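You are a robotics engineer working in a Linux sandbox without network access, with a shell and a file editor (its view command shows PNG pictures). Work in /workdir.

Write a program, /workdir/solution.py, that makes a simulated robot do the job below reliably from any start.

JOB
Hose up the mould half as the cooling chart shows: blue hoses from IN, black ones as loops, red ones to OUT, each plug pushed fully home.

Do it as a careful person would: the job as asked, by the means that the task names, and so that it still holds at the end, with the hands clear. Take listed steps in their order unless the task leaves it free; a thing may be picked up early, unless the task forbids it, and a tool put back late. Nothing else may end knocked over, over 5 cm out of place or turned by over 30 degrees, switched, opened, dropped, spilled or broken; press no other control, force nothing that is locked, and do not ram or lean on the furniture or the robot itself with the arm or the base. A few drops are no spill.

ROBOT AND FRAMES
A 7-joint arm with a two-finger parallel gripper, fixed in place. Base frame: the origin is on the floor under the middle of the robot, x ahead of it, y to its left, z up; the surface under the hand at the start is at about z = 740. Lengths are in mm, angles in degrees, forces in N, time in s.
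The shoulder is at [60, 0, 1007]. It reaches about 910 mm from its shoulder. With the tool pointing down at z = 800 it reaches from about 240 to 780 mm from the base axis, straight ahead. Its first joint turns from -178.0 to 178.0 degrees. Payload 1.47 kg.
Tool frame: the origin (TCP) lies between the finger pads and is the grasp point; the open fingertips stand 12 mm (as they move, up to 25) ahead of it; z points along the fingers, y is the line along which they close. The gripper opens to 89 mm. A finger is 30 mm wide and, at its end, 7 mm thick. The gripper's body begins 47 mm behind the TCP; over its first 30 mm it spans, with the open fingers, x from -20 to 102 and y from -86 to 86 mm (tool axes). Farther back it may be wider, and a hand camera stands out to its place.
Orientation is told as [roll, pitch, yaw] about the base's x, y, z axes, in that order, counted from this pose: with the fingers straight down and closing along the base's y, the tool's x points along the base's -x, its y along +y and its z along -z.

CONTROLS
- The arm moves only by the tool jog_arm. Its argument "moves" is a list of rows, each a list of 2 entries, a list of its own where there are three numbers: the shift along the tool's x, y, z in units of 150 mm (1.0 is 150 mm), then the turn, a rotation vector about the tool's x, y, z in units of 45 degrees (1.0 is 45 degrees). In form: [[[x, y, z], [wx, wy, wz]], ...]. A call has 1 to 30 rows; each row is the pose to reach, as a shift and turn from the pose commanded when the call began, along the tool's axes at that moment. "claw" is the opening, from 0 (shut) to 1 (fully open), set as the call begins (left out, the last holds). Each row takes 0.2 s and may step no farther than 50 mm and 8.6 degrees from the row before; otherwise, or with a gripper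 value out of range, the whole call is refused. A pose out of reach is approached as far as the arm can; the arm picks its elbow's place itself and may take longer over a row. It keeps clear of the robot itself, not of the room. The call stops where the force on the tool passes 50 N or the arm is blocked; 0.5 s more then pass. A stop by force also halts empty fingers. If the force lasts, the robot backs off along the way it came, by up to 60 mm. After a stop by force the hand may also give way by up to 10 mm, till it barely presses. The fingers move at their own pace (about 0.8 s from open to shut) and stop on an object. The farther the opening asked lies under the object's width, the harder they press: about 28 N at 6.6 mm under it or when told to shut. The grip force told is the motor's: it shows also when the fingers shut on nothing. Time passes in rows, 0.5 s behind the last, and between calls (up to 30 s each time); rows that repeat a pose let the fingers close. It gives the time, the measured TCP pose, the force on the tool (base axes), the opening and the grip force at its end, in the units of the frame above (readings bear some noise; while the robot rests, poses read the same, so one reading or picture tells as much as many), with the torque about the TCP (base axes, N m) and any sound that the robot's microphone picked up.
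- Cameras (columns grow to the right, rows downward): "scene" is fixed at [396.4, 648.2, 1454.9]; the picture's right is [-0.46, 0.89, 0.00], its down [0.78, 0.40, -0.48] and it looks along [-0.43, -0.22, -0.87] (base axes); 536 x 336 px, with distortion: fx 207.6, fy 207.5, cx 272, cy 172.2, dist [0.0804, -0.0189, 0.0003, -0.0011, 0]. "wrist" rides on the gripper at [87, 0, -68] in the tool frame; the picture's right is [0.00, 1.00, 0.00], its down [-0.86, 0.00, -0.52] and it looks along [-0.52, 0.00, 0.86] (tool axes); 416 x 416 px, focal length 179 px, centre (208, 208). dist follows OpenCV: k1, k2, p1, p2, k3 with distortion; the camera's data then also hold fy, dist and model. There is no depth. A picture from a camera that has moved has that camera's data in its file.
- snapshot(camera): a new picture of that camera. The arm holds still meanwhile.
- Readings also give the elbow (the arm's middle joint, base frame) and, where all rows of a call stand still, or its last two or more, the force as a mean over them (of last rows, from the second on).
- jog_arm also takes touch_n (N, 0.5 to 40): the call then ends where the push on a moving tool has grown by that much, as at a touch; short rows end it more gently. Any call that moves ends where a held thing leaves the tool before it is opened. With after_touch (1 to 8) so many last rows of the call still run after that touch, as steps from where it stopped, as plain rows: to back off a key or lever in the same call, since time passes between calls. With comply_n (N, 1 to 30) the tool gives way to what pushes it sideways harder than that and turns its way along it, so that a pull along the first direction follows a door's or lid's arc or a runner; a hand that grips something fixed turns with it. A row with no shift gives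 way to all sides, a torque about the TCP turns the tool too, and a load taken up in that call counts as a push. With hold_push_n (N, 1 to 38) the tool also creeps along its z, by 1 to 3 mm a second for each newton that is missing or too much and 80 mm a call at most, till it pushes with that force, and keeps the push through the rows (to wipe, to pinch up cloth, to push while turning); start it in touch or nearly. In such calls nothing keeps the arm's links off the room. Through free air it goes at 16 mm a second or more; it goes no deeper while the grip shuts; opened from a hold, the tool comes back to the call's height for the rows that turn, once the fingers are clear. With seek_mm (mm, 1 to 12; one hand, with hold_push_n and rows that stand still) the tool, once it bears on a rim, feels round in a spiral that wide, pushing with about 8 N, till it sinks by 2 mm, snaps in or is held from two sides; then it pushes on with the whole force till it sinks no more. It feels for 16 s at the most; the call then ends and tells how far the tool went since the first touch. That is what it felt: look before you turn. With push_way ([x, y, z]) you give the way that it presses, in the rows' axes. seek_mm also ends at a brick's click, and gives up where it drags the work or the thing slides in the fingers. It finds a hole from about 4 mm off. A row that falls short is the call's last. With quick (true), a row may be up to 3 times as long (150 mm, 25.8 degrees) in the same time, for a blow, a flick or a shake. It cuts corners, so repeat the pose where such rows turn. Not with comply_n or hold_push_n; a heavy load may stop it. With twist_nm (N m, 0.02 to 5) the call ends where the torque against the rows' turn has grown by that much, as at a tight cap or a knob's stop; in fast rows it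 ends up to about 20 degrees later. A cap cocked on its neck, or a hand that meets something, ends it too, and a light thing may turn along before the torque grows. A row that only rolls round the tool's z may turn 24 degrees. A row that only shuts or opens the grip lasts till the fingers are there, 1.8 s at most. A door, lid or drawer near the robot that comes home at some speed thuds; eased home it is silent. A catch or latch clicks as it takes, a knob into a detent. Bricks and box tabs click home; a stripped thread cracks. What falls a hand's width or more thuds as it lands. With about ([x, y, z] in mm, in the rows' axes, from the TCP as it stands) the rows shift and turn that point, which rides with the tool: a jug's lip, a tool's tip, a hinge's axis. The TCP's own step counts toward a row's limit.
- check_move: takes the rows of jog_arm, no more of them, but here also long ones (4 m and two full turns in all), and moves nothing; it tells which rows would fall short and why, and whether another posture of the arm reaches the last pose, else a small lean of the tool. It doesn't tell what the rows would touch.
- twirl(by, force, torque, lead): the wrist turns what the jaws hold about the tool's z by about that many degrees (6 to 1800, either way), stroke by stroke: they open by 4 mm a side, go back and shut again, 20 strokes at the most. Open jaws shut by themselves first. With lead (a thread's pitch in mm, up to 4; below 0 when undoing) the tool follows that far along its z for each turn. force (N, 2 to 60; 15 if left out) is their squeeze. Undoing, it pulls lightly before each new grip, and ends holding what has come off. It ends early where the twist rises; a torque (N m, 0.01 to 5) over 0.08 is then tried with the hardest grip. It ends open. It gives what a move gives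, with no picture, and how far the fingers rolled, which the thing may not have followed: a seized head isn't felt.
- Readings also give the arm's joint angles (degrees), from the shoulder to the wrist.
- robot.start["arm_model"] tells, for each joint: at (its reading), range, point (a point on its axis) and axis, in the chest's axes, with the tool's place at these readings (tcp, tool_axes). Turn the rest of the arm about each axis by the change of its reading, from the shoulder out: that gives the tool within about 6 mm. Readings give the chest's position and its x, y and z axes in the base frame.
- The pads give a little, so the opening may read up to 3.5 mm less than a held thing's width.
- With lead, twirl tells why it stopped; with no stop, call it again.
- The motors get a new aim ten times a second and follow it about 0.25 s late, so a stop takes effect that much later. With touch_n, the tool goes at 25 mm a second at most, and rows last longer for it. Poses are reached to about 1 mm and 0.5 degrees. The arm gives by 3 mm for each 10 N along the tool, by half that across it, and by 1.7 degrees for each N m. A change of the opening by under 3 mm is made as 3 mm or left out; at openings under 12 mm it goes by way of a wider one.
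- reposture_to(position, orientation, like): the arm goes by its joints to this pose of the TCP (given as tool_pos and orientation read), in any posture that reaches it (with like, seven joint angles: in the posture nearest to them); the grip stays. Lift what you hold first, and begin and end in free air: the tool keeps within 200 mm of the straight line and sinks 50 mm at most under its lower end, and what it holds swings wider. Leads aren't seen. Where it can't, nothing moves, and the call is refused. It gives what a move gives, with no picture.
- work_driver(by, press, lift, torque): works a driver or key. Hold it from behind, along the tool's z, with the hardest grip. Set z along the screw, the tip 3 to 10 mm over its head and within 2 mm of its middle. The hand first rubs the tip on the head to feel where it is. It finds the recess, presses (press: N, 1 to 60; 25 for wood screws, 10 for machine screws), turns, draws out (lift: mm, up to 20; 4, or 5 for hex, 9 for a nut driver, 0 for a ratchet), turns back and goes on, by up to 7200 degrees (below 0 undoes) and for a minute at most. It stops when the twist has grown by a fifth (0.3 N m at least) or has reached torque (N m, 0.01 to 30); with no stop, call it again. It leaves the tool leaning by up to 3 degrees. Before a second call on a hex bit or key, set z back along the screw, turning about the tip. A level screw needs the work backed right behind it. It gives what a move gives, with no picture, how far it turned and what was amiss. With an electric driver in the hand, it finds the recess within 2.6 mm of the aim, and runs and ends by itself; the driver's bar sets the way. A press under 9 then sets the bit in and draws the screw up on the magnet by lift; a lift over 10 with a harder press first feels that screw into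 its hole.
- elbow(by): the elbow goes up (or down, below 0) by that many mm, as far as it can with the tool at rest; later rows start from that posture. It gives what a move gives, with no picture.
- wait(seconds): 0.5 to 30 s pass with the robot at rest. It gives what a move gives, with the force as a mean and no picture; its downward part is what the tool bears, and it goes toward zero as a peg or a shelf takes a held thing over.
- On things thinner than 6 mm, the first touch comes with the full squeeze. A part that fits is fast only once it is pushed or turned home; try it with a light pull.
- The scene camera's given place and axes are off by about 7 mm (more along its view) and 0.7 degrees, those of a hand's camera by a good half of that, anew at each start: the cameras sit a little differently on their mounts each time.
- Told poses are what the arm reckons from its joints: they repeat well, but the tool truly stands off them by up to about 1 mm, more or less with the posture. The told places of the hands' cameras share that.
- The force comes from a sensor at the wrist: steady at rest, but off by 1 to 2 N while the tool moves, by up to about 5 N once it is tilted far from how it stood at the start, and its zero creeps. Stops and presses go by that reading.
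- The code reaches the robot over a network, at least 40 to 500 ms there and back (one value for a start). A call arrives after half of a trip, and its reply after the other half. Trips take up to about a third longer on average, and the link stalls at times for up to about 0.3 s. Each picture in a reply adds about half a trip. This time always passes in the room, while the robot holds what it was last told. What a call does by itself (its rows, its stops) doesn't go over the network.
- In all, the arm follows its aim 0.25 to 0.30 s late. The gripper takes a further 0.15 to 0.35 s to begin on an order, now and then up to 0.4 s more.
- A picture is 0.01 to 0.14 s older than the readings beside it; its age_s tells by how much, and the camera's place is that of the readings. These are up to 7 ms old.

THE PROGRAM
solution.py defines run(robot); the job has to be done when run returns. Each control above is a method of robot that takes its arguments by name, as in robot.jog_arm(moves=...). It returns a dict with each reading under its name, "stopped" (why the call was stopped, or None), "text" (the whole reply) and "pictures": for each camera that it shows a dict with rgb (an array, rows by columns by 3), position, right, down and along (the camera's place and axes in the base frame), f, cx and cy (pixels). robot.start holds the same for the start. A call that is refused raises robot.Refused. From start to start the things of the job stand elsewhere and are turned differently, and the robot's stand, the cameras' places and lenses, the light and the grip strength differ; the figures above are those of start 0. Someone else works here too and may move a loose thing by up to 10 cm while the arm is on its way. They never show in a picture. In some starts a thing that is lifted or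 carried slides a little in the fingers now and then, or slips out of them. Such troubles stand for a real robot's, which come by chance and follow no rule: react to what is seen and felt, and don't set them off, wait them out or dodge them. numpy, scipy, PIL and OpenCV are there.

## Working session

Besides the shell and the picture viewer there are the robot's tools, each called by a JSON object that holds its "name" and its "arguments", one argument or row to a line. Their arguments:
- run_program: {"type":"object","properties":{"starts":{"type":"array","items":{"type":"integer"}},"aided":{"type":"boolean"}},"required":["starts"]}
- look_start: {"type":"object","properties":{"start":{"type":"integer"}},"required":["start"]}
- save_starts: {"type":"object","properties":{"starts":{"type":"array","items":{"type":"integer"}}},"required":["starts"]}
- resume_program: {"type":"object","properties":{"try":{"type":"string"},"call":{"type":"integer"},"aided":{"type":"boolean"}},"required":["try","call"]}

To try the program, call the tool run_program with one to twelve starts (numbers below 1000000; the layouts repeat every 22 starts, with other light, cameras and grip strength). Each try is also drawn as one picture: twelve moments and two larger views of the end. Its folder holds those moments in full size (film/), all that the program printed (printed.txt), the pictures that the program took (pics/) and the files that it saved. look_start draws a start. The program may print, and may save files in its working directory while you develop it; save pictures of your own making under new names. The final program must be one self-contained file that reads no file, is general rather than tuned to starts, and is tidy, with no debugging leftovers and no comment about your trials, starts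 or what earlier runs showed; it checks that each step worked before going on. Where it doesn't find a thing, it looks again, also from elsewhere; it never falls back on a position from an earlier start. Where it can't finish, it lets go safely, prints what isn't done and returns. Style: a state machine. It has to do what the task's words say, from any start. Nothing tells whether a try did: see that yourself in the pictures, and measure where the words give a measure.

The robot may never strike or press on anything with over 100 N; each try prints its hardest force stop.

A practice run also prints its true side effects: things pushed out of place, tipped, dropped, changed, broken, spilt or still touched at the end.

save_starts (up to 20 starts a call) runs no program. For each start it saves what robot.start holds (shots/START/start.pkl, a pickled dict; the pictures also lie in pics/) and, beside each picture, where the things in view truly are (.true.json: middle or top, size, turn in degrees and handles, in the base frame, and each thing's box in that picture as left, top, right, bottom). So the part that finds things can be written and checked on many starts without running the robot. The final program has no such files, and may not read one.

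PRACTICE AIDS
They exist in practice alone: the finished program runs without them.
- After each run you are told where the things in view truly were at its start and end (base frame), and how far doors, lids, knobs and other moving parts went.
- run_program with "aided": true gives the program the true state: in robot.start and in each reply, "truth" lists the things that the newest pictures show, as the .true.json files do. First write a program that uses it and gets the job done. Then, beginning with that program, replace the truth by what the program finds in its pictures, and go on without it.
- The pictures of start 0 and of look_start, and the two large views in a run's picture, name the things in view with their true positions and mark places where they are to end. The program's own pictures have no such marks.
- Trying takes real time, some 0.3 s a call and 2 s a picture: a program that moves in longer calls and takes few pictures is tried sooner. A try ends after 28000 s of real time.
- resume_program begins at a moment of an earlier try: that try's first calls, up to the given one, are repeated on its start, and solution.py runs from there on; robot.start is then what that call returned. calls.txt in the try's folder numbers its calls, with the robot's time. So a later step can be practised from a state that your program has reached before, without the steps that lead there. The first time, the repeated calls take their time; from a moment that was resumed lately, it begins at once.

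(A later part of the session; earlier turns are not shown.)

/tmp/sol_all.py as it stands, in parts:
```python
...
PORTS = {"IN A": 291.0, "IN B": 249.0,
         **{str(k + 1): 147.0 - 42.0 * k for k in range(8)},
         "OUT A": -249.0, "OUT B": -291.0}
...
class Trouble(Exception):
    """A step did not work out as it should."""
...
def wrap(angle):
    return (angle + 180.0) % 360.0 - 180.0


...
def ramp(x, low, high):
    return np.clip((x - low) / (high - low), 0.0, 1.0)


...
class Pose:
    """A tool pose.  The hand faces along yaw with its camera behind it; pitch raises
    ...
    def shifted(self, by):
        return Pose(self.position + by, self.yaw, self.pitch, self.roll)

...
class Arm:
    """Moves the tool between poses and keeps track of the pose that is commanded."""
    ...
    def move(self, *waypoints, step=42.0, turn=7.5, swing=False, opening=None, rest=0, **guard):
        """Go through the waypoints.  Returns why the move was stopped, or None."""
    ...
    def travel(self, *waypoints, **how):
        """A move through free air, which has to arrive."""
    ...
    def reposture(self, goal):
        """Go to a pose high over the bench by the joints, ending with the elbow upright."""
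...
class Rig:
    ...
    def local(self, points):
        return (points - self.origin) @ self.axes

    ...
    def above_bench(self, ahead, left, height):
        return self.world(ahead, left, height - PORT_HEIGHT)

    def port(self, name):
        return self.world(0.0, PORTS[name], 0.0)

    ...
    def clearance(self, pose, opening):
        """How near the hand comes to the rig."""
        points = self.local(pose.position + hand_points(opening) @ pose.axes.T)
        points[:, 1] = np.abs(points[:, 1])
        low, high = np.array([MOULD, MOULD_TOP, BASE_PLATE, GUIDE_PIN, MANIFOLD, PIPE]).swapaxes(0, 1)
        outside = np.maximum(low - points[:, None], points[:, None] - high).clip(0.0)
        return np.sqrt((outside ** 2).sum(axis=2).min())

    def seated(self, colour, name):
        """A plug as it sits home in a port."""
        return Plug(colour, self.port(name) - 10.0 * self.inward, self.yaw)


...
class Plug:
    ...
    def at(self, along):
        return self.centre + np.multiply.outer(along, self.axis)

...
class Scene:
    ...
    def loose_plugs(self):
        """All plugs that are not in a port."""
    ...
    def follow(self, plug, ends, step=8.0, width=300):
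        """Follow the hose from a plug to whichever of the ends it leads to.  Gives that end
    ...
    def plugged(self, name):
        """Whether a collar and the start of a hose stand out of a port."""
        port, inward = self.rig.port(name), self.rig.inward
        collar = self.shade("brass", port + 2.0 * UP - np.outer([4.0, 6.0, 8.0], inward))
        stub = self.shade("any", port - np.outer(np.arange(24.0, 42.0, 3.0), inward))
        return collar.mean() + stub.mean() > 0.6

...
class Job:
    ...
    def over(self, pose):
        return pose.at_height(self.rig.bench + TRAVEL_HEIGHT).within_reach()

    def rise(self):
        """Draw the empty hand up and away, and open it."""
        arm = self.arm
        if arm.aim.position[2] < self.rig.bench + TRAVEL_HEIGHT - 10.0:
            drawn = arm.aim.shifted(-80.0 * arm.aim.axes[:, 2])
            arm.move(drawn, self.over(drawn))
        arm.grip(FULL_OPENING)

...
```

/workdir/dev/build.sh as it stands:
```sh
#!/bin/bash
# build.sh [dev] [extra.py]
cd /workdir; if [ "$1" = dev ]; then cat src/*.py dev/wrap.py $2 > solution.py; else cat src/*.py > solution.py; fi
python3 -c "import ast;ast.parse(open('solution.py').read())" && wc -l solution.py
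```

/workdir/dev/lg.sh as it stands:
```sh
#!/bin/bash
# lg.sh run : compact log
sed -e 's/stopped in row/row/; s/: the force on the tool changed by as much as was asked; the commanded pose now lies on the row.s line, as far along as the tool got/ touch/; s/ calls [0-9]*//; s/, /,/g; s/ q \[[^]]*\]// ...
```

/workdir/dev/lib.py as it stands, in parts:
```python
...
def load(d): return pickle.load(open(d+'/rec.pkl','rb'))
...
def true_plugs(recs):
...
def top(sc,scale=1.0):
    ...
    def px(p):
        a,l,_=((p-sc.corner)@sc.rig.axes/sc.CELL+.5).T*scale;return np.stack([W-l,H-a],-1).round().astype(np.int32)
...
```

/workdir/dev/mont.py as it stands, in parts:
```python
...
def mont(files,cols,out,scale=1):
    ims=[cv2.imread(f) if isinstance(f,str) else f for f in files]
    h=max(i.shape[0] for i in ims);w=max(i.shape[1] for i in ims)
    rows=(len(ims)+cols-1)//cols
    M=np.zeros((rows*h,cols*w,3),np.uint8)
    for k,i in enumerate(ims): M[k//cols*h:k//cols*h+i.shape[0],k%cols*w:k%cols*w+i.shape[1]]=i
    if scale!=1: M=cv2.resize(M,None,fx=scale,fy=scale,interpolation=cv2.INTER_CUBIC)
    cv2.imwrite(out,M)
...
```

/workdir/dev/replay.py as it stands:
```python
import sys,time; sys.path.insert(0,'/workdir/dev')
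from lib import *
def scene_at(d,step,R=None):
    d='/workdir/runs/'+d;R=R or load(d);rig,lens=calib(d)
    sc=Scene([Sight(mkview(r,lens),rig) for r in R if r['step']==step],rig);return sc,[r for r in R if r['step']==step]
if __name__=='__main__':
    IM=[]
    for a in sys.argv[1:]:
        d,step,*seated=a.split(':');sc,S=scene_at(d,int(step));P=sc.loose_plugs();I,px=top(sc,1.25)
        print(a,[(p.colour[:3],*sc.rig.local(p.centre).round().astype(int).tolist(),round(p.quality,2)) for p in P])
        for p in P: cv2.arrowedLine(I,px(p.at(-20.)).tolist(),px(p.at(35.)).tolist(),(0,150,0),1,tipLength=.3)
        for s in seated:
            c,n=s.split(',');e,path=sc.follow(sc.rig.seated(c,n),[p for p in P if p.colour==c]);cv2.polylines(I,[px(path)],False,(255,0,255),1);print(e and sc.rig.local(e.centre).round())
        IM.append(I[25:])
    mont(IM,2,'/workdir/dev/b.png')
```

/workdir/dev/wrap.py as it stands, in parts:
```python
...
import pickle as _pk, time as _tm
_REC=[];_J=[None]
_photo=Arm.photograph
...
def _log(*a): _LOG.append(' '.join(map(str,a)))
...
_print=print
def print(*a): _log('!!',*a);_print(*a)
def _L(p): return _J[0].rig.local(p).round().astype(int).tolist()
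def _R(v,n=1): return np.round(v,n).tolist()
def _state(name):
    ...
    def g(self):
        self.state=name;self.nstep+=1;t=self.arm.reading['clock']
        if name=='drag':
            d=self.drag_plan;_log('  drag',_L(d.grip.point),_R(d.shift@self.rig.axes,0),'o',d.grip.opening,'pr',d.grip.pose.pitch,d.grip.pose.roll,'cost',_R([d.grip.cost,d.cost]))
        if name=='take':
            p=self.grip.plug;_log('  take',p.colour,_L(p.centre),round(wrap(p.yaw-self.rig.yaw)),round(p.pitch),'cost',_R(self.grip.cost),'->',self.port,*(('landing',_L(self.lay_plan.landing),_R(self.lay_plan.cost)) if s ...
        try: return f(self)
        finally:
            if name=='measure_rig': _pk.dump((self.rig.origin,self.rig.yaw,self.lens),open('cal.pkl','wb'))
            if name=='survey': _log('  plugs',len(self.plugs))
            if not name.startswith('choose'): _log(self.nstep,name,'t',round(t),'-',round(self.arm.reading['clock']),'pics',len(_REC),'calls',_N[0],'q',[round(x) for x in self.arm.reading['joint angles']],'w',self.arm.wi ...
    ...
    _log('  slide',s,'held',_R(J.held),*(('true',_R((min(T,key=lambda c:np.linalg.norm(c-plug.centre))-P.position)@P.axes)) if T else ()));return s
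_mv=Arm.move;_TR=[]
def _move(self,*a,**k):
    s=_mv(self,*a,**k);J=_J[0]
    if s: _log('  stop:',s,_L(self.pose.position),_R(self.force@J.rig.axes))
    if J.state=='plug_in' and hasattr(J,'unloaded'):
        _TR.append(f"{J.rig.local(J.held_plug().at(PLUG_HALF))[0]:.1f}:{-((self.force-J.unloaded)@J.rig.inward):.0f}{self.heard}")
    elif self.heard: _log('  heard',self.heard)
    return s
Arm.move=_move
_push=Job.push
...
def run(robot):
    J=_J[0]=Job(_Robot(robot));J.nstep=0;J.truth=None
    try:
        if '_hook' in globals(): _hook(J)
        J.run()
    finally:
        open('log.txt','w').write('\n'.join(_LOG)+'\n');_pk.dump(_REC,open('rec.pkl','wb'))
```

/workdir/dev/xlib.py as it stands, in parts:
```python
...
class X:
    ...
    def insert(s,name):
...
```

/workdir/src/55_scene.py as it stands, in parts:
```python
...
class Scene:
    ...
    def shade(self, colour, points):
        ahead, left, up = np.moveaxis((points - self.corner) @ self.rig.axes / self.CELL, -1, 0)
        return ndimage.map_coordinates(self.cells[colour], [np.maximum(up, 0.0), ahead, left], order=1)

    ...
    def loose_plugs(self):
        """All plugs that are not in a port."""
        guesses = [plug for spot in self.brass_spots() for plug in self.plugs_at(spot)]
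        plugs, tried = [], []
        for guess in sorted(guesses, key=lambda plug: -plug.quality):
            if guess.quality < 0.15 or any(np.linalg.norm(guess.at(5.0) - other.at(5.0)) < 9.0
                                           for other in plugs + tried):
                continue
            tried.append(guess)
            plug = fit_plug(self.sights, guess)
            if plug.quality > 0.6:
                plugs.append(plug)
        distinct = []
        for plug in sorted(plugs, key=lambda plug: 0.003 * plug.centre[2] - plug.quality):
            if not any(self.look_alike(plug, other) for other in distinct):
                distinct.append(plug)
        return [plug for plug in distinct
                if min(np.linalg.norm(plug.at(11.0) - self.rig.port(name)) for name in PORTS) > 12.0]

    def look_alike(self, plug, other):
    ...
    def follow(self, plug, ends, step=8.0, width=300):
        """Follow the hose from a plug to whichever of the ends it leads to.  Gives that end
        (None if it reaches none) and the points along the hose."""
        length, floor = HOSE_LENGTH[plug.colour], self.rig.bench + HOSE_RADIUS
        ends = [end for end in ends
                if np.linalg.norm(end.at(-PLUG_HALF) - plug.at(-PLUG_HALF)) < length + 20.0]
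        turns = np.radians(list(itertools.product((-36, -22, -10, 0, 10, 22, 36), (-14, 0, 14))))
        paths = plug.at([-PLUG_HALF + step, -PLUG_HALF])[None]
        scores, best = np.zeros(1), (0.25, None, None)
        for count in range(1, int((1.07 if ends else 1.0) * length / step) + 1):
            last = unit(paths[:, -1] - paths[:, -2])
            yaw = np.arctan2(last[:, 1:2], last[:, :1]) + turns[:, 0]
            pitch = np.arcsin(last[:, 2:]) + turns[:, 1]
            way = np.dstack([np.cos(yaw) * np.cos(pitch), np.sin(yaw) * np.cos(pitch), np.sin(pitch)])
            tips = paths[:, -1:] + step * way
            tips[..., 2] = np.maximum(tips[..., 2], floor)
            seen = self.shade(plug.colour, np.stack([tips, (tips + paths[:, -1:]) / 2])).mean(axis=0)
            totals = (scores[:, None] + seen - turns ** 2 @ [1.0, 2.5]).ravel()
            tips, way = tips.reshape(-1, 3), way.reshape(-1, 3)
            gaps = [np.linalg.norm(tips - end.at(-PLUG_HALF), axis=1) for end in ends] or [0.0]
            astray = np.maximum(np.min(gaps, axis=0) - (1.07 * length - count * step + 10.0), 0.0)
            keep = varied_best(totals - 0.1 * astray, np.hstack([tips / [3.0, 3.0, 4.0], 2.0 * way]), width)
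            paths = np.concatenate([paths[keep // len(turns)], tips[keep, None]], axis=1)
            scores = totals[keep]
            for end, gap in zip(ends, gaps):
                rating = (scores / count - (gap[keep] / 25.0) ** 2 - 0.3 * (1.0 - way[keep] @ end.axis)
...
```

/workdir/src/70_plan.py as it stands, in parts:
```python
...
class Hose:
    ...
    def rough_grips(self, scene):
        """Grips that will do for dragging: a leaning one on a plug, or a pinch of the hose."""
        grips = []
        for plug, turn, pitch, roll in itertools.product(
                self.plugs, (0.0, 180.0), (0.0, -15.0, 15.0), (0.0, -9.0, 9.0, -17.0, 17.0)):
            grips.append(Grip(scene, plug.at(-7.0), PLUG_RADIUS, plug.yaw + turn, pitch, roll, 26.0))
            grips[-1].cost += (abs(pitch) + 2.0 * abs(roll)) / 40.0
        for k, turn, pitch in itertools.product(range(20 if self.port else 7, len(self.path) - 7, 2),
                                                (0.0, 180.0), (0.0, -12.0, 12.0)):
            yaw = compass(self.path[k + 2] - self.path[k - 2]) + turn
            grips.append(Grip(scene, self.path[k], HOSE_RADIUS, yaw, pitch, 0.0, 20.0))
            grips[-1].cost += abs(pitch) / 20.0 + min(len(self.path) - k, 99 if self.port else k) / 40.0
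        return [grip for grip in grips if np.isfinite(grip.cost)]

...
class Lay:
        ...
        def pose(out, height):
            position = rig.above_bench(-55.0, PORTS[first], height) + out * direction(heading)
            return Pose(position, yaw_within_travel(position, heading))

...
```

```bash
cd /workdir && cat > dev/t_trace.py <<'E'
import sys; sys.path.insert(0,'/workdir/dev')
from replay import *
COL={'IN A':'blue','1':'blue','IN B':'blue','3':'blue','2':'black','5':'black','4':'black','7':'black','6':'red','8':'red','OUT A':'red','OUT B':'red'}
MATE={'IN A':'1','IN B':'3','2':'5','4':'7','6':'OUT A','8':'OUT B'};MATE.update({b:a for a,b in MATE.items()})
IM=[]
for a in sys.argv[1:]:
  d,*steps=a.split(':');R=load('/workdir/runs/'+d)
  for st in map(int,steps):
    sc,S=scene_at(d,st,R);rig=sc.rig;P=sc.loose_plugs();I,px=top(sc,1.25);N=[n for n in PORTS if sc.plugged(n)]
    T=[rig.seated(COL[n],n) for n in N if MATE[n] not in N or COL[n]=='black'];TP=true_plugs(S)
    for p in T:
        e,path=sc.follow(p,[q for q in P if q.colour==p.colour]);cv2.polylines(I,[px(path)],False,(0,255,0) if e else (255,0,255),1)
    for p in P: cv2.arrowedLine(I,px(p.at(-20.)).tolist(),px(p.at(35.)).tolist(),(0,150,0),1,tipLength=.3)
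    print(st,len(P),'ghosts',[(p.colour,rig.local(p.centre).round().tolist(),round(p.quality,2)) for p in P if TP and min(np.linalg.norm(p.centre-t[1]) for t in TP)>8])
    cv2.putText(I,str(st),(5,45),0,.6,(0,0,0),2);IM.append(I[25:])
mont(IM[:8],2,'/workdir/dev/b.png')
E
python3 dev/t_trace.py 016_start2:26:62:125:200 016_start7:35:88:249:335
```

```text
26 9 ghosts [('red', [-6.0, -431.0, -41.0], 0.97), ('red', [-91.0, -82.0, -39.0], 0.94)]
62 9 ghosts [('red', [-6.0, -431.0, -41.0], 0.97), ('red', [-91.0, -83.0, -40.0], 0.95), ('blue', [-18.0, 68.0, 29.0], 0.91), ('blue', [-19.0, 142.0, 32.0], 0.91), ('blue', [-19.0, 265.0, 35.0], 0.71)]
125 10 ghosts [('red', [-7.0, -431.0, -40.0], 0.97), ('red', [-91.0, -83.0, -40.0], 0.78), ('blue', [-19.0, 143.0, 31.0], 0.91), ('blue', [-18.0, 68.0, 30.0], 0.9), ('blue', [-19.0, 265.0, 35.0], 0.7), ('blue', [-15.0, 299.0, 30.0], 0.65)]
200 8 ghosts [('blue', [-18.0, 143.0, 29.0], 0.91), ('blue', [-19.0, 68.0, 31.0], 0.9), ('red', [-18.0, -75.0, 32.0], 0.87), ('blue', [-19.0, 265.0, 35.0], 0.71)]
35 9 ghosts [('red', [-3.0, -391.0, -40.0], 0.93)]
88 6 ghosts [('red', [-3.0, -392.0, -41.0], 0.95)]
249 8 ghosts [('red', [-147.0, 3.0, -39.0], 0.94), ('red', [-15.0, -233.0, 32.0], 0.87), ('blue', [-23.0, 146.0, 36.0], 0.87), ('black', [-17.0, 1.0, 34.0], 0.7)]
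335 7 ghosts [('red', [-181.0, -12.0, -40.0], 0.94), ('blue', [-22.0, 144.0, 36.0], 0.86), ('black', [-18.0, -1.0, 34.0], 0.72)]
```

View /workdir/dev/b.png

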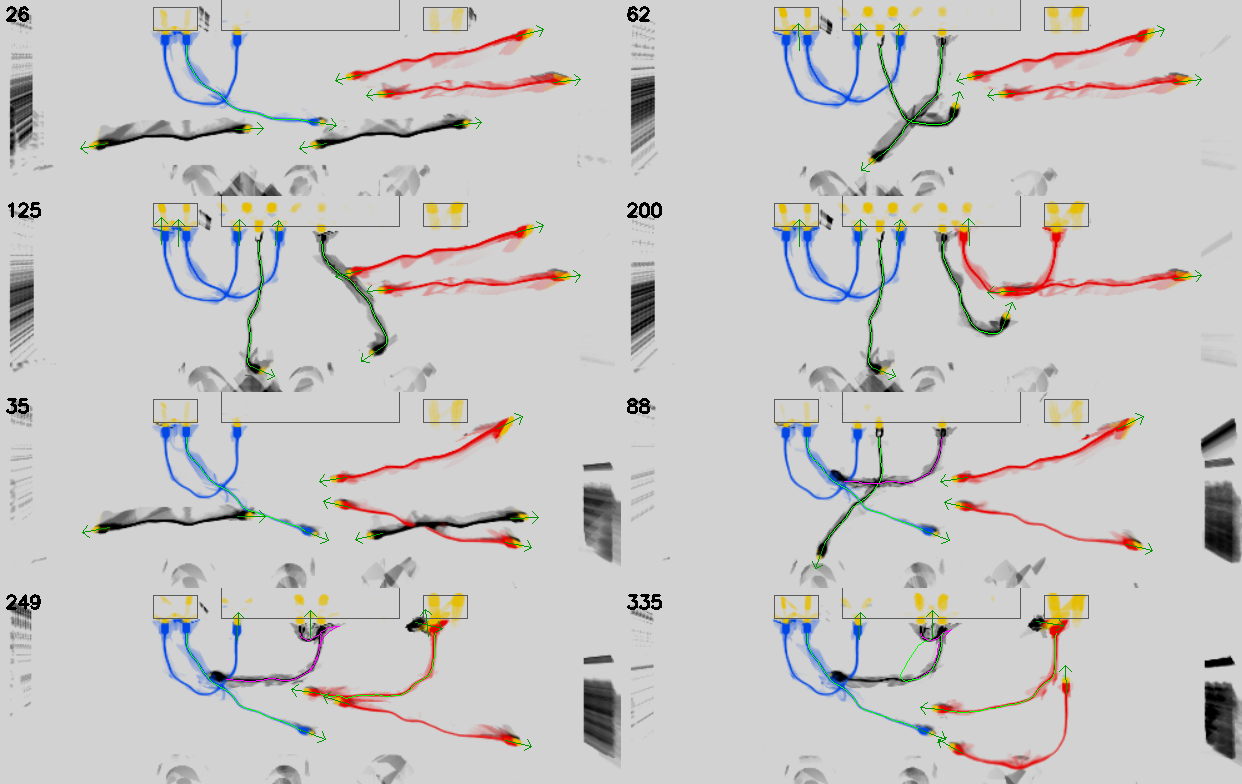

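```bash
cd /workdir && python3 - <<'E'
def sub(f,a,b):
    s=open(f).read();assert a in s,(f,a);open(f,'w').write(s.replace(a,b,1))
sub('src/55_scene.py','''        return [plug for plug in distinct
                if min(np.linalg.norm(plug.at(11.0) - self.rig.port(name)) for name in PORTS) > 12.0]
''','''        places = [self.rig.local(plug.centre) for plug in distinct]
        return [plug for plug, (ahead, _, up) in zip(distinct, places) if ahead < -40.0 or up < -20.0]
''')
sub('src/55_scene.py','''            totals = (scores[:, None] + seen - turns''','''            totals = (scores[:, None] + seen - ramp(seen, 0.3, 0.05) - turns''')
sub('src/55_scene.py','''(0.25, None, None)''','''(0.15, None, None)''')
sub('src/70_plan.py','''        for k, turn, pitch in itertools.product(range(20 if self.port else 7, len(self.path) - 7, 2),
                                                (0.0, 180.0), (0.0, -12.0, 12.0)):
''','''        lying = [k for k in range(20 if self.port else 7, len(self.path) - 7, 2)
                 if self.path[k, 2] < scene.rig.bench + 24.0 and scene.shade(self.colour, self.path[k - 1:k + 2]).min() > 0.5]
        for k, turn, pitch in itertools.product(lying, (0.0, 180.0), (0.0, -12.0, 12.0)):
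''')
sub('dev/wrap.py','''        try: return f(self)''','''        if name=='survey' and (t>_LIMIT[0] or _NT[0]>_LIMIT[1]): raise SystemExit('dev abort')
        if name=='recover': _NT[0]+=1
        try: return f(self)''')
sub('dev/wrap.py','''_REC=[];''','''_LIMIT=[1700,5];_NT=[0];_REC=[];''')
sub('dev/wrap.py','''        J.run()
''','''        J.run()
    except SystemExit as e: _log(e)
''')
sub('dev/wrap.py','''def print(*a): _log('!!',*a);_print(*a)''','''def print(*a): _log('!!',*a)''')
sub('dev/wrap.py','''{self.heard}")
''','''{self.heard}")
        if _FULL: _TR[-1]+=f"{_R(((self.force-J.unloaded)@J.rig.axes)[1:],0)}T{_R(np.array(self.reading['ft_torque'])@J.rig.axes,2)}p{self.pose.pitch:.1f}y{self.pose.yaw-J.rig.yaw-180:.1f}\\n    "
''')
sub('dev/wrap.py','_mv=Arm.move;','_FULL=False;_mv=Arm.move;')
E
cat > dev/x1.py <<'E'
_FULL=True;_LIMIT[:]=[520,2]
def _hook(J):
    rc=J.read_chart
    def probe():
        arm,rig=J.arm,J.rig
        def go(l,h,rel,roll,opening,far,near):
            P=lambda a:Pose(rig.above_bench(-a,l,h),rig.yaw+rel,0,roll)
            arm.travel(P(far),opening=opening,rest=2);f0=arm.force;t0=np.array(arm.reading['ft_torque'])
            s=_mv(arm,P(near),step=2.5,touch_n=4);_mv(arm,arm.aim.shifted(2*rig.inward),rest=2)
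            F=(arm.force-f0);T=np.array(arm.reading['ft_torque'])-t0
            _log('probe',l,h,rel,roll,opening,'gap',_R(-rig.local(arm.pose.position)[0]),'model',_R(rig.clearance(arm.pose,opening)),'F',_R(F@rig.axes),'T',_R(T@rig.axes,2))
            arm.move(P(far))
        arm.reposture(J.over(Pose(rig.above_bench(-95,20,0),rig.yaw+90)))
        for h,near,far in ((80,15,45),(70,25,55),(60,35,70),(50,40,75),(40,40,80),(30,45,85)): go(20,h,90,0,26.,far,near)
        for h in (46,36): go(20,h,90,-17 if rig.clearance(Pose(rig.above_bench(-55,20,h),rig.yaw+90,0,-17),26.)>rig.clearance(Pose(rig.above_bench(-55,20,h),rig.yaw+90,0,17),26.) else 17,26.,70,25)
        arm.travel(Pose(rig.above_bench(-110,20,120),rig.yaw+180))
        for h,roll in ((65.5,0),(58,0),(63.6,27),(64.5,18)): go(20,h,180,roll,16.,45,8)
        arm.travel(Pose(rig.above_bench(-110,20,160),rig.yaw+180),Pose(rig.above_bench(-60,-280,160),rig.yaw+180,0,27))
        go(-283,63.6,180,27,16.,45,8);J.rise()
    def f():
        if J.rig.yaw>20: return probe()
        r=rc();J.links=J.links[4:];return r
    J.read_chart=f
    push=J.push;n=[0]
    def p(l,u):
        if (l,u)!=(0,0): J.skipped.append(J.link);raise Trouble('dev: no search')
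        return push(l,u)
    J.push=p
E
dev/build.sh dev dev/x1.py; (top -b -d 40 -n 4 | grep -A4 'PID USER' > /tmp/top.txt &)
```

```text
1572 solution.py
```

{"name": "run_program", "arguments": {
  "starts": [2,7],
  "aided": true
}}

```text
start 2: the program ran to its end; ended at 359 s after 195 calls; force stops 0; side effects: none; picture: runs/017_start2/film.png
truly, at the start (base frame, mm): blue hose middle [331.0, 475.0, 744.0]; blue hose plug middle [222.0, 618.0, 748.0], turned 35.0 degrees; blue hose plug middle [441.0, 332.0, 748.0], turned -127.0 degrees; blue hose middle [252.0, 477.0, 744.0]; blue hose plug middle [130.0, 609.0, 748.0], turned 40.0 degrees; blue hose plug middle [374.0, 346.0, 748.0], turned -121.0 degrees; black hose middle [153.0, 429.0, 744.0]; black hose plug middle [36.0, 522.0, 748.0], turned 49.0 degrees; black hose plug middle [270.0, 335.0, 748.0], turned -124.0 degrees; black hose middle [467.0, 123.0, 744.0]; black hose plug middle [347.0, 213.0, 748.0], turned 51.0 degrees; black hose plug middle [586.0, 32.0, 748.0], turned -122.0 degrees; red hose middle [650.0, 72.0, 744.0]; red hose plug middle [514.0, 189.0, 748.0], turned 47.0 degrees; red hose plug middle [786.0, -45.0, 748.0], turned 45.0 degrees; red hose middle [648.0, 166.0, 744.0]
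truly, at the end (base frame, mm): blue hose middle [333.0, 477.0, 747.0]; blue hose plug middle [230.0, 624.0, 749.0], turned -144.0 degrees; blue hose plug middle [442.0, 333.0, 748.0], turned 37.0 degrees; blue hose middle [252.0, 477.0, 744.0]; blue hose plug middle [130.0, 609.0, 748.0], turned 40.0 degrees; blue hose plug middle [374.0, 346.0, 748.0], turned -121.0 degrees; black hose middle [153.0, 429.0, 744.0]; black hose plug middle [36.0, 522.0, 748.0], turned 49.0 degrees; black hose plug middle [270.0, 335.0, 748.0], turned -124.0 degrees; black hose middle [467.0, 123.0, 744.0]; black hose plug middle [347.0, 213.0, 748.0], turned 51.0 degrees; black hose plug middle [586.0, 32.0, 748.0], turned -122.0 degrees; red hose middle [650.0, 72.0, 744.0]; red hose plug middle [514.0, 189.0, 748.0], turned 47.0 degrees; red hose plug middle [786.0, -45.0, 748.0], turned 45.0 degrees; red hose middle [648.0, 166.0, 744.0]

start 7: the program ran to its end; ended at 394 s after 247 calls; force stops 0; side effects: cool black a on the floor; cool black b on the floor; picture: runs/017_start7/film.png
truly, at the start (base frame, mm): blue hose middle [662.0, 82.0, 744.0]; blue hose plug middle [701.0, 257.0, 748.0], turned -15.0 degrees; blue hose plug middle [623.0, -94.0, 748.0], turned -177.0 degrees; blue hose middle [624.0, -2.0, 744.0]; blue hose plug middle [662.0, 174.0, 748.0], turned -15.0 degrees; blue hose plug middle [587.0, -178.0, 748.0], turned -176.0 degrees; black hose middle [475.0, 91.0, 744.0]; black hose plug middle [461.0, 240.0, 748.0], turned 3.0 degrees; black hose plug middle [489.0, -58.0, 748.0], turned -170.0 degrees; black hose middle [469.0, -455.0, 747.0]; black hose plug middle [448.0, -307.0, 748.0], turned 0.0 degrees; black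 hose plug middle [484.0, -604.0, 748.0], turned -172.0 degrees; red hose middle [464.0, -416.0, 745.0]; red hose plug middle [511.0, -243.0, 748.0], turned 172.0 degrees; red hose plug middle [431.0, -592.0, 748.0], turned -7.0 degrees; red hose middle [649.0, -361.0, 744.0]
truly, at the end (base frame, mm): blue hose middle [662.0, 82.0, 744.0]; blue hose plug middle [701.0, 257.0, 748.0], turned -15.0 degrees; blue hose plug middle [623.0, -94.0, 748.0], turned -177.0 degrees; blue hose middle [624.0, -2.0, 744.0]; blue hose plug middle [662.0, 174.0, 748.0], turned -15.0 degrees; blue hose plug middle [587.0, -178.0, 748.0], turned -176.0 degrees; black hose middle [475.0, 91.0, 744.0]; black hose plug middle [461.0, 240.0, 748.0], turned 3.0 degrees; black hose plug middle [489.0, -58.0, 748.0], turned -170.0 degrees; black hose middle [310.0, -708.0, 9.0]; red hose middle [423.0, -374.0, 745.0]; red hose plug middle [545.0, -450.0, 748.0], turned 94.0 degrees; red hose plug middle [431.0, -222.0, 749.0], turned 146.0 degrees; red hose middle [580.0, -343.0, 781.0]; red hose plug middle [665.0, -433.0, 788.0], turned -90.0 degrees; red hose plug middle [665.0, -247.0, 789.0], turned -85.0 degrees
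```

```bash
cd /workdir; cat /tmp/top.txt | cut -c1-100 | tail -12; dev/lg.sh 017_start2 | cut -c1-200; dev/lg.sh 017_start7 | cut -c1-200
```

```text
--
  PID USER      PR  NI    VIRT    RES    SHR S  %CPU  %MEM     TIME+ COMMAND
 4302 agent     20   0  544408 156096  61184 S   4.2   3.8   0:02.55 python3.13
 4306 agent     20   0  544448 155472  60588 S   3.1   3.8   0:01.99 python3.13
    1 root      10 -10   68144  15428  10116 S   0.4   0.4   1:08.39 process_a+
  444 root      20   0   20076  14360   5556 S   0.3   0.4   1:07.71 python3.13
--
  PID USER      PR  NI    VIRT    RES    SHR S  %CPU  %MEM     TIME+ COMMAND
 4302 agent     20   0  711168 324176  62080 S  14.7   7.9   0:08.42 python3.13
    1 root      10 -10   68144  15428  10116 S   0.4   0.4   1:08.56 process_a+
 4306 agent     20   0  544448 155544  60588 S   0.4   3.8   0:02.16 python3.13
  444 root      20   0   20076  14360   5556 S   0.3   0.4   1:07.85 python3.13
1 find_rig t 0 - 3 pics 1 w 88.9
2 measure_rig t 3 - 46 pics 12 w 88.9
probe 20 80 90 0 26.0 gap 25.9 model 0.0 F [-6.1,0.4,2.3] T [-0.03,-0.06,-0.01]
probe 20 70 90 0 26.0 gap 32.3 model 0.0 F [-3.6,-0.3,1.7] T [0.03,-0.11,-0.01]
probe 20 60 90 0 26.0 gap 41.9 model 0.0 F [-3.4,0.1,3.2] T [-0.01,-0.27,0.02]
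probe 20 50 90 0 26.0 gap 61.5 model 7.6 F [-4.4,-0.0,3.2] T [-0.02,-0.36,0.02]
probe 20 40 90 0 26.0 gap 63.7 model 4.0 F [-4.9,-0.5,4.2] T [-0.01,-0.2,0.02]
!! f: the arm fell short of its aim (not reached)
3 recover t 89 - 93 pics 12 w 88.9
4 find_rig t 93 - 96 pics 13 w 88.9
5 measure_rig t 96 - 144 pics 24 w 88.9
probe 20 80 90 0 26.0 gap 26.0 model 0.0 F [-4.9,-0.0,1.7] T [-0.03,-0.1,-0.02]
probe 20 70 90 0 26.0 gap 32.5 model 0.0 F [-3.3,-0.0,1.8] T [-0.01,-0.14,0.0]
probe 20 60 90 0 26.0 gap 41.8 model 0.0 F [-3.6,-0.0,3.6] T [0.01,-0.26,0.02]
probe 20 50 90 0 26.0 gap 61.9 model 7.1 F [-3.7,-0.1,1.5] T [-0.01,-0.29,0.01]
probe 20 40 90 0 26.0 gap 63.3 model 4.3 F [-4.2,-0.1,3.8] T [-0.07,-0.1,0.0]
!! f: the arm fell short of its aim (not reached)
6 recover t 187 - 191 pics 24 w 88.9
7 find_rig t 191 - 197 pics 26 w 88.9
8 measure_rig t 197 - 242 pics 37 w 88.9
probe 20 80 90 0 26.0 gap 26.0 model 0.0 F [-6.1,0.5,2.5] T [-0.01,-0.05,0.0]
probe 20 70 90 0 26.0 gap 32.8 model 0.0 F [-4.9,0.5,2.3] T [-0.0,-0.16,0.0]
probe 20 60 90 0 26.0 gap 40.9 model 0.0 F [-4.4,0.1,3.2] T [-0.06,-0.25,-0.02]
probe 20 50 90 0 26.0 gap 61.4 model 7.2 F [-4.2,0.2,2.8] T [-0.0,-0.35,0.02]
probe 20 40 90 0 26.0 gap 63.9 model 3.6 F [-2.4,-1.0,3.8] T [-0.06,0.0,-0.01]
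probe 20 30 90 0 26.0 gap 62.7 model 0.0 F [-5.4,0.4,1.4] T [0.01,-0.4,0.06]
probe 20 46 90 -17 26.0 gap 34.7 model 0.0 F [-5.3,0.4,3.0] T [0.01,-0.32,0.02]
probe 20 36 90 -17 26.0 gap 48.9 model 10.4 F [-1.6,0.6,1.4] T [0.06,0.1,-0.01]
probe 20 65.5 180 0 16.0 gap 14.3 model 0.0 F [-6.5,0.3,2.6] T [-0.04,-0.09,-0.04]
probe 20 58 180 0 16.0 gap 14.3 model 0.0 F [-3.5,-0.2,1.6] T [-0.01,0.06,-0.03]
probe 20 63.6 180 27 16.0 gap 27.0 model 1.0 F [-4.2,-0.3,1.6] T [0.08,-0.18,0.19]
probe 20 64.5 180 18 16.0 gap 14.2 model 0.0 F [-3.9,-0.3,1.8] T [-0.0,-0.04,0.02]
probe -283 63.6 180 27 16.0 gap 26.9 model 7.1 F [-5.3,2.0,2.0] T [0.01,-0.2,0.29]
1 find_rig t 0 - 7 pics 2 w 88.8
2 measure_rig t 7 - 45 pics 13 w 88.8
!! The chart shows: blue hose from IN A to 1; blue hose from IN B to 3; black hose from 2 to 5; black hose from 4 to 7; red hose from 6 to OUT A; red hose from 8 to OUT B
3 read_chart t 45 - 52 pics 14 w 88.8
  plugs 12
4 survey t 52 - 69 pics 21 w 88.8
  drag [-37,-5,-40] [-73.0,-53.0,0.0] o 26.0 pr 0.0 -17.0 cost [1.9,2.4]
  stop: row 5 touch [-46,-5,-13] [-1.6,-0.4,1.0]
8 drag t 69 - 83 pics 21 w 25.6
!! drag: the fingers came down on something
9 recover t 83 - 87 pics 21 w 88.4
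  plugs 12
10 survey t 87 - 102 pics 28 w 88.4
  drag [-37,-5,-40] [-73.0,-53.0,0.0] o 26.0 pr -15.0 -17.0 cost [2.6,3.1]
  stop: row 5 touch [-46,1,-13] [-0.5,-0.4,0.5]
14 drag t 102 - 132 pics 28 w 88.8
  plugs 12
15 survey t 132 - 150 pics 35 w 88.8
  take red [-110,-51,-41] 100 -2 cost 0.0 -> OUT A landing [-221,27,-40] 0.0
  slide 0.75 held [11.3,-0.0,17.8] true [12.1,0.4,18.4]
19 take t 150 - 170 pics 39 w 15.6
20 lay t 170 - 194 pics 39 w 15.6
  slide 1.0 held [11.3,-0.0,17.8] true [-154.7,-143.7,50.1]
21 carry t 194 - 197 pics 40 w 15.6
  push OUT A (0,0) True 1.4:4[2.0,2.0]T[0.09,-0.02,0.01]p0.2y-0.2
     2.4:8[3.0,2.0]T[0.09,0.05,0.02]p0.5y-0.3
     2.9:12[4.0,2.0]T[0.07,0.11,0.03]p0.8y-0.4
     3.9:13[2.0,1.0]T[0.09,0.2,-0.02]p1.1y-0.5
     4.8:17[4.0,3.0]T[0.14,0.25,-0.01]p1.3y-0.6
     5.1:21[4.0,1.0]T[0.11,0.34,-0.03]p1.8y-0.8
     9.5:18snap[1.0,-1.0]T[0.14,0.23,-0.02]p1.6y-0.8
     off [0.0,0.0]
22 plug_in t 197 - 218 pics 40 w 88.4
  plugs 11
23 survey t 218 - 235 pics 47 w 88.4
  take red [-234,-13,-40] 110 -1 cost 0.0 -> 6
  slide 0.5 held [10.2,0.0,18.1] true [10.4,-0.0,19.0]
26 take t 235 - 254 pics 51 w 16.0
  slide 1.25 held [10.2,0.0,18.1] true [10.6,-0.0,18.6]
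27 carry t 254 - 264 pics 52 w 16.0
  push 6 (0,0) True -2.8:0[0.0,0.0]T[-0.04,-0.06,0.01]p-0.1y0.3
     0.1:-0[-0.0,0.0]T[0.01,-0.04,0.01]p-0.1y0.3
     1.5:3[0.0,2.0]T[-0.04,-0.03,0.0]p-0.1y0.2
     2.7:7[1.0,2.0]T[0.02,0.04,0.03]p0.3y0.2
     3.9:10[1.0,2.0]T[0.0,0.16,0.05]p0.6y0.2
     4.3:14[1.0,2.0]T[-0.01,0.22,0.05]p0.9y0.1
     5.3:18[2.0,2.0]T[0.02,0.27,0.05]p1.3y0.1
     5.7:22[2.0,3.0]T[0.04,0.31,0.07]p1.6y-0.0
     9.5:20snap[1.0,-0.0]T[0.05,0.24,0.03]p1.6y-0.0
     off [-0.0,0.7]
28 plug_in t 264 - 286 pics 52 w 88.4
  plugs 10
29 survey t 286 - 301 pics 59 w 88.4
  take red [-167,-58,-41] 75 -1 cost 0.0 -> OUT B landing [-221,-15,-40] 0.0
  slide -0.25 held [10.3,0.0,17.6] true [10.3,0.6,18.2]
33 take t 301 - 322 pics 63 w 16.8
34 lay t 322 - 344 pics 63 w 16.8
  slide -0.75 held [10.3,0.0,17.6] true [10.3,-0.2,18.2]
35 carry t 344 - 347 pics 64 w 16.8
  push OUT B (0,0) False -3.6:0[0.0,0.0]T[0.12,-0.02,-0.02]p0.2y-0.2
     -0.5:-0[0.0,-0.0]T[0.12,-0.01,-0.03]p0.2y-0.2
     1.0:2[1.0,2.0]T[0.13,0.02,-0.03]p0.3y-0.2
     1.0:10[4.0,4.0]T[0.17,0.06,0.01]p0.6y-0.4
     1.6:13[4.0,2.0]T[0.1,0.11,0.05]p0.8y-0.3
     2.8:21[7.0,4.0]T[0.23,-0.33,0.69]p0.5y0.5
     2.8:25[6.0,3.0]T[0.19,-0.43,0.88]p0.6y0.6
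     2.9:29[5.0,2.0]T[0.2,-0.53,1.02]p0.6y0.7
     3.2:35[7.0,2.0]T[0.13,-0.69,1.36]p0.7y1.1
     3.3:41[6.0,3.0]T[0.17,-0.78,1.53]p0.8y1.2
     3.6:47[7.0,3.0]T[0.13,-0.97,1.84]p0.7y1.7
     -6.1:-0[0.0,0.0]T[0.12,0.02,-0.04]p0.2y-0.2
     off [-1.0,-1.1]
36 plug_in t 347 - 365 pics 64 w 16.8
!! plug_in: dev: no search
  heard thud
37 recover t 365 - 380 pics 64 w 88.8
  plugs 8
38 survey t 380 - 394 pics 71 w 88.8
!! Not done: the red hose from 8 to OUT B.
40 finish t 394 - 394 pics 71 w 88.8
```

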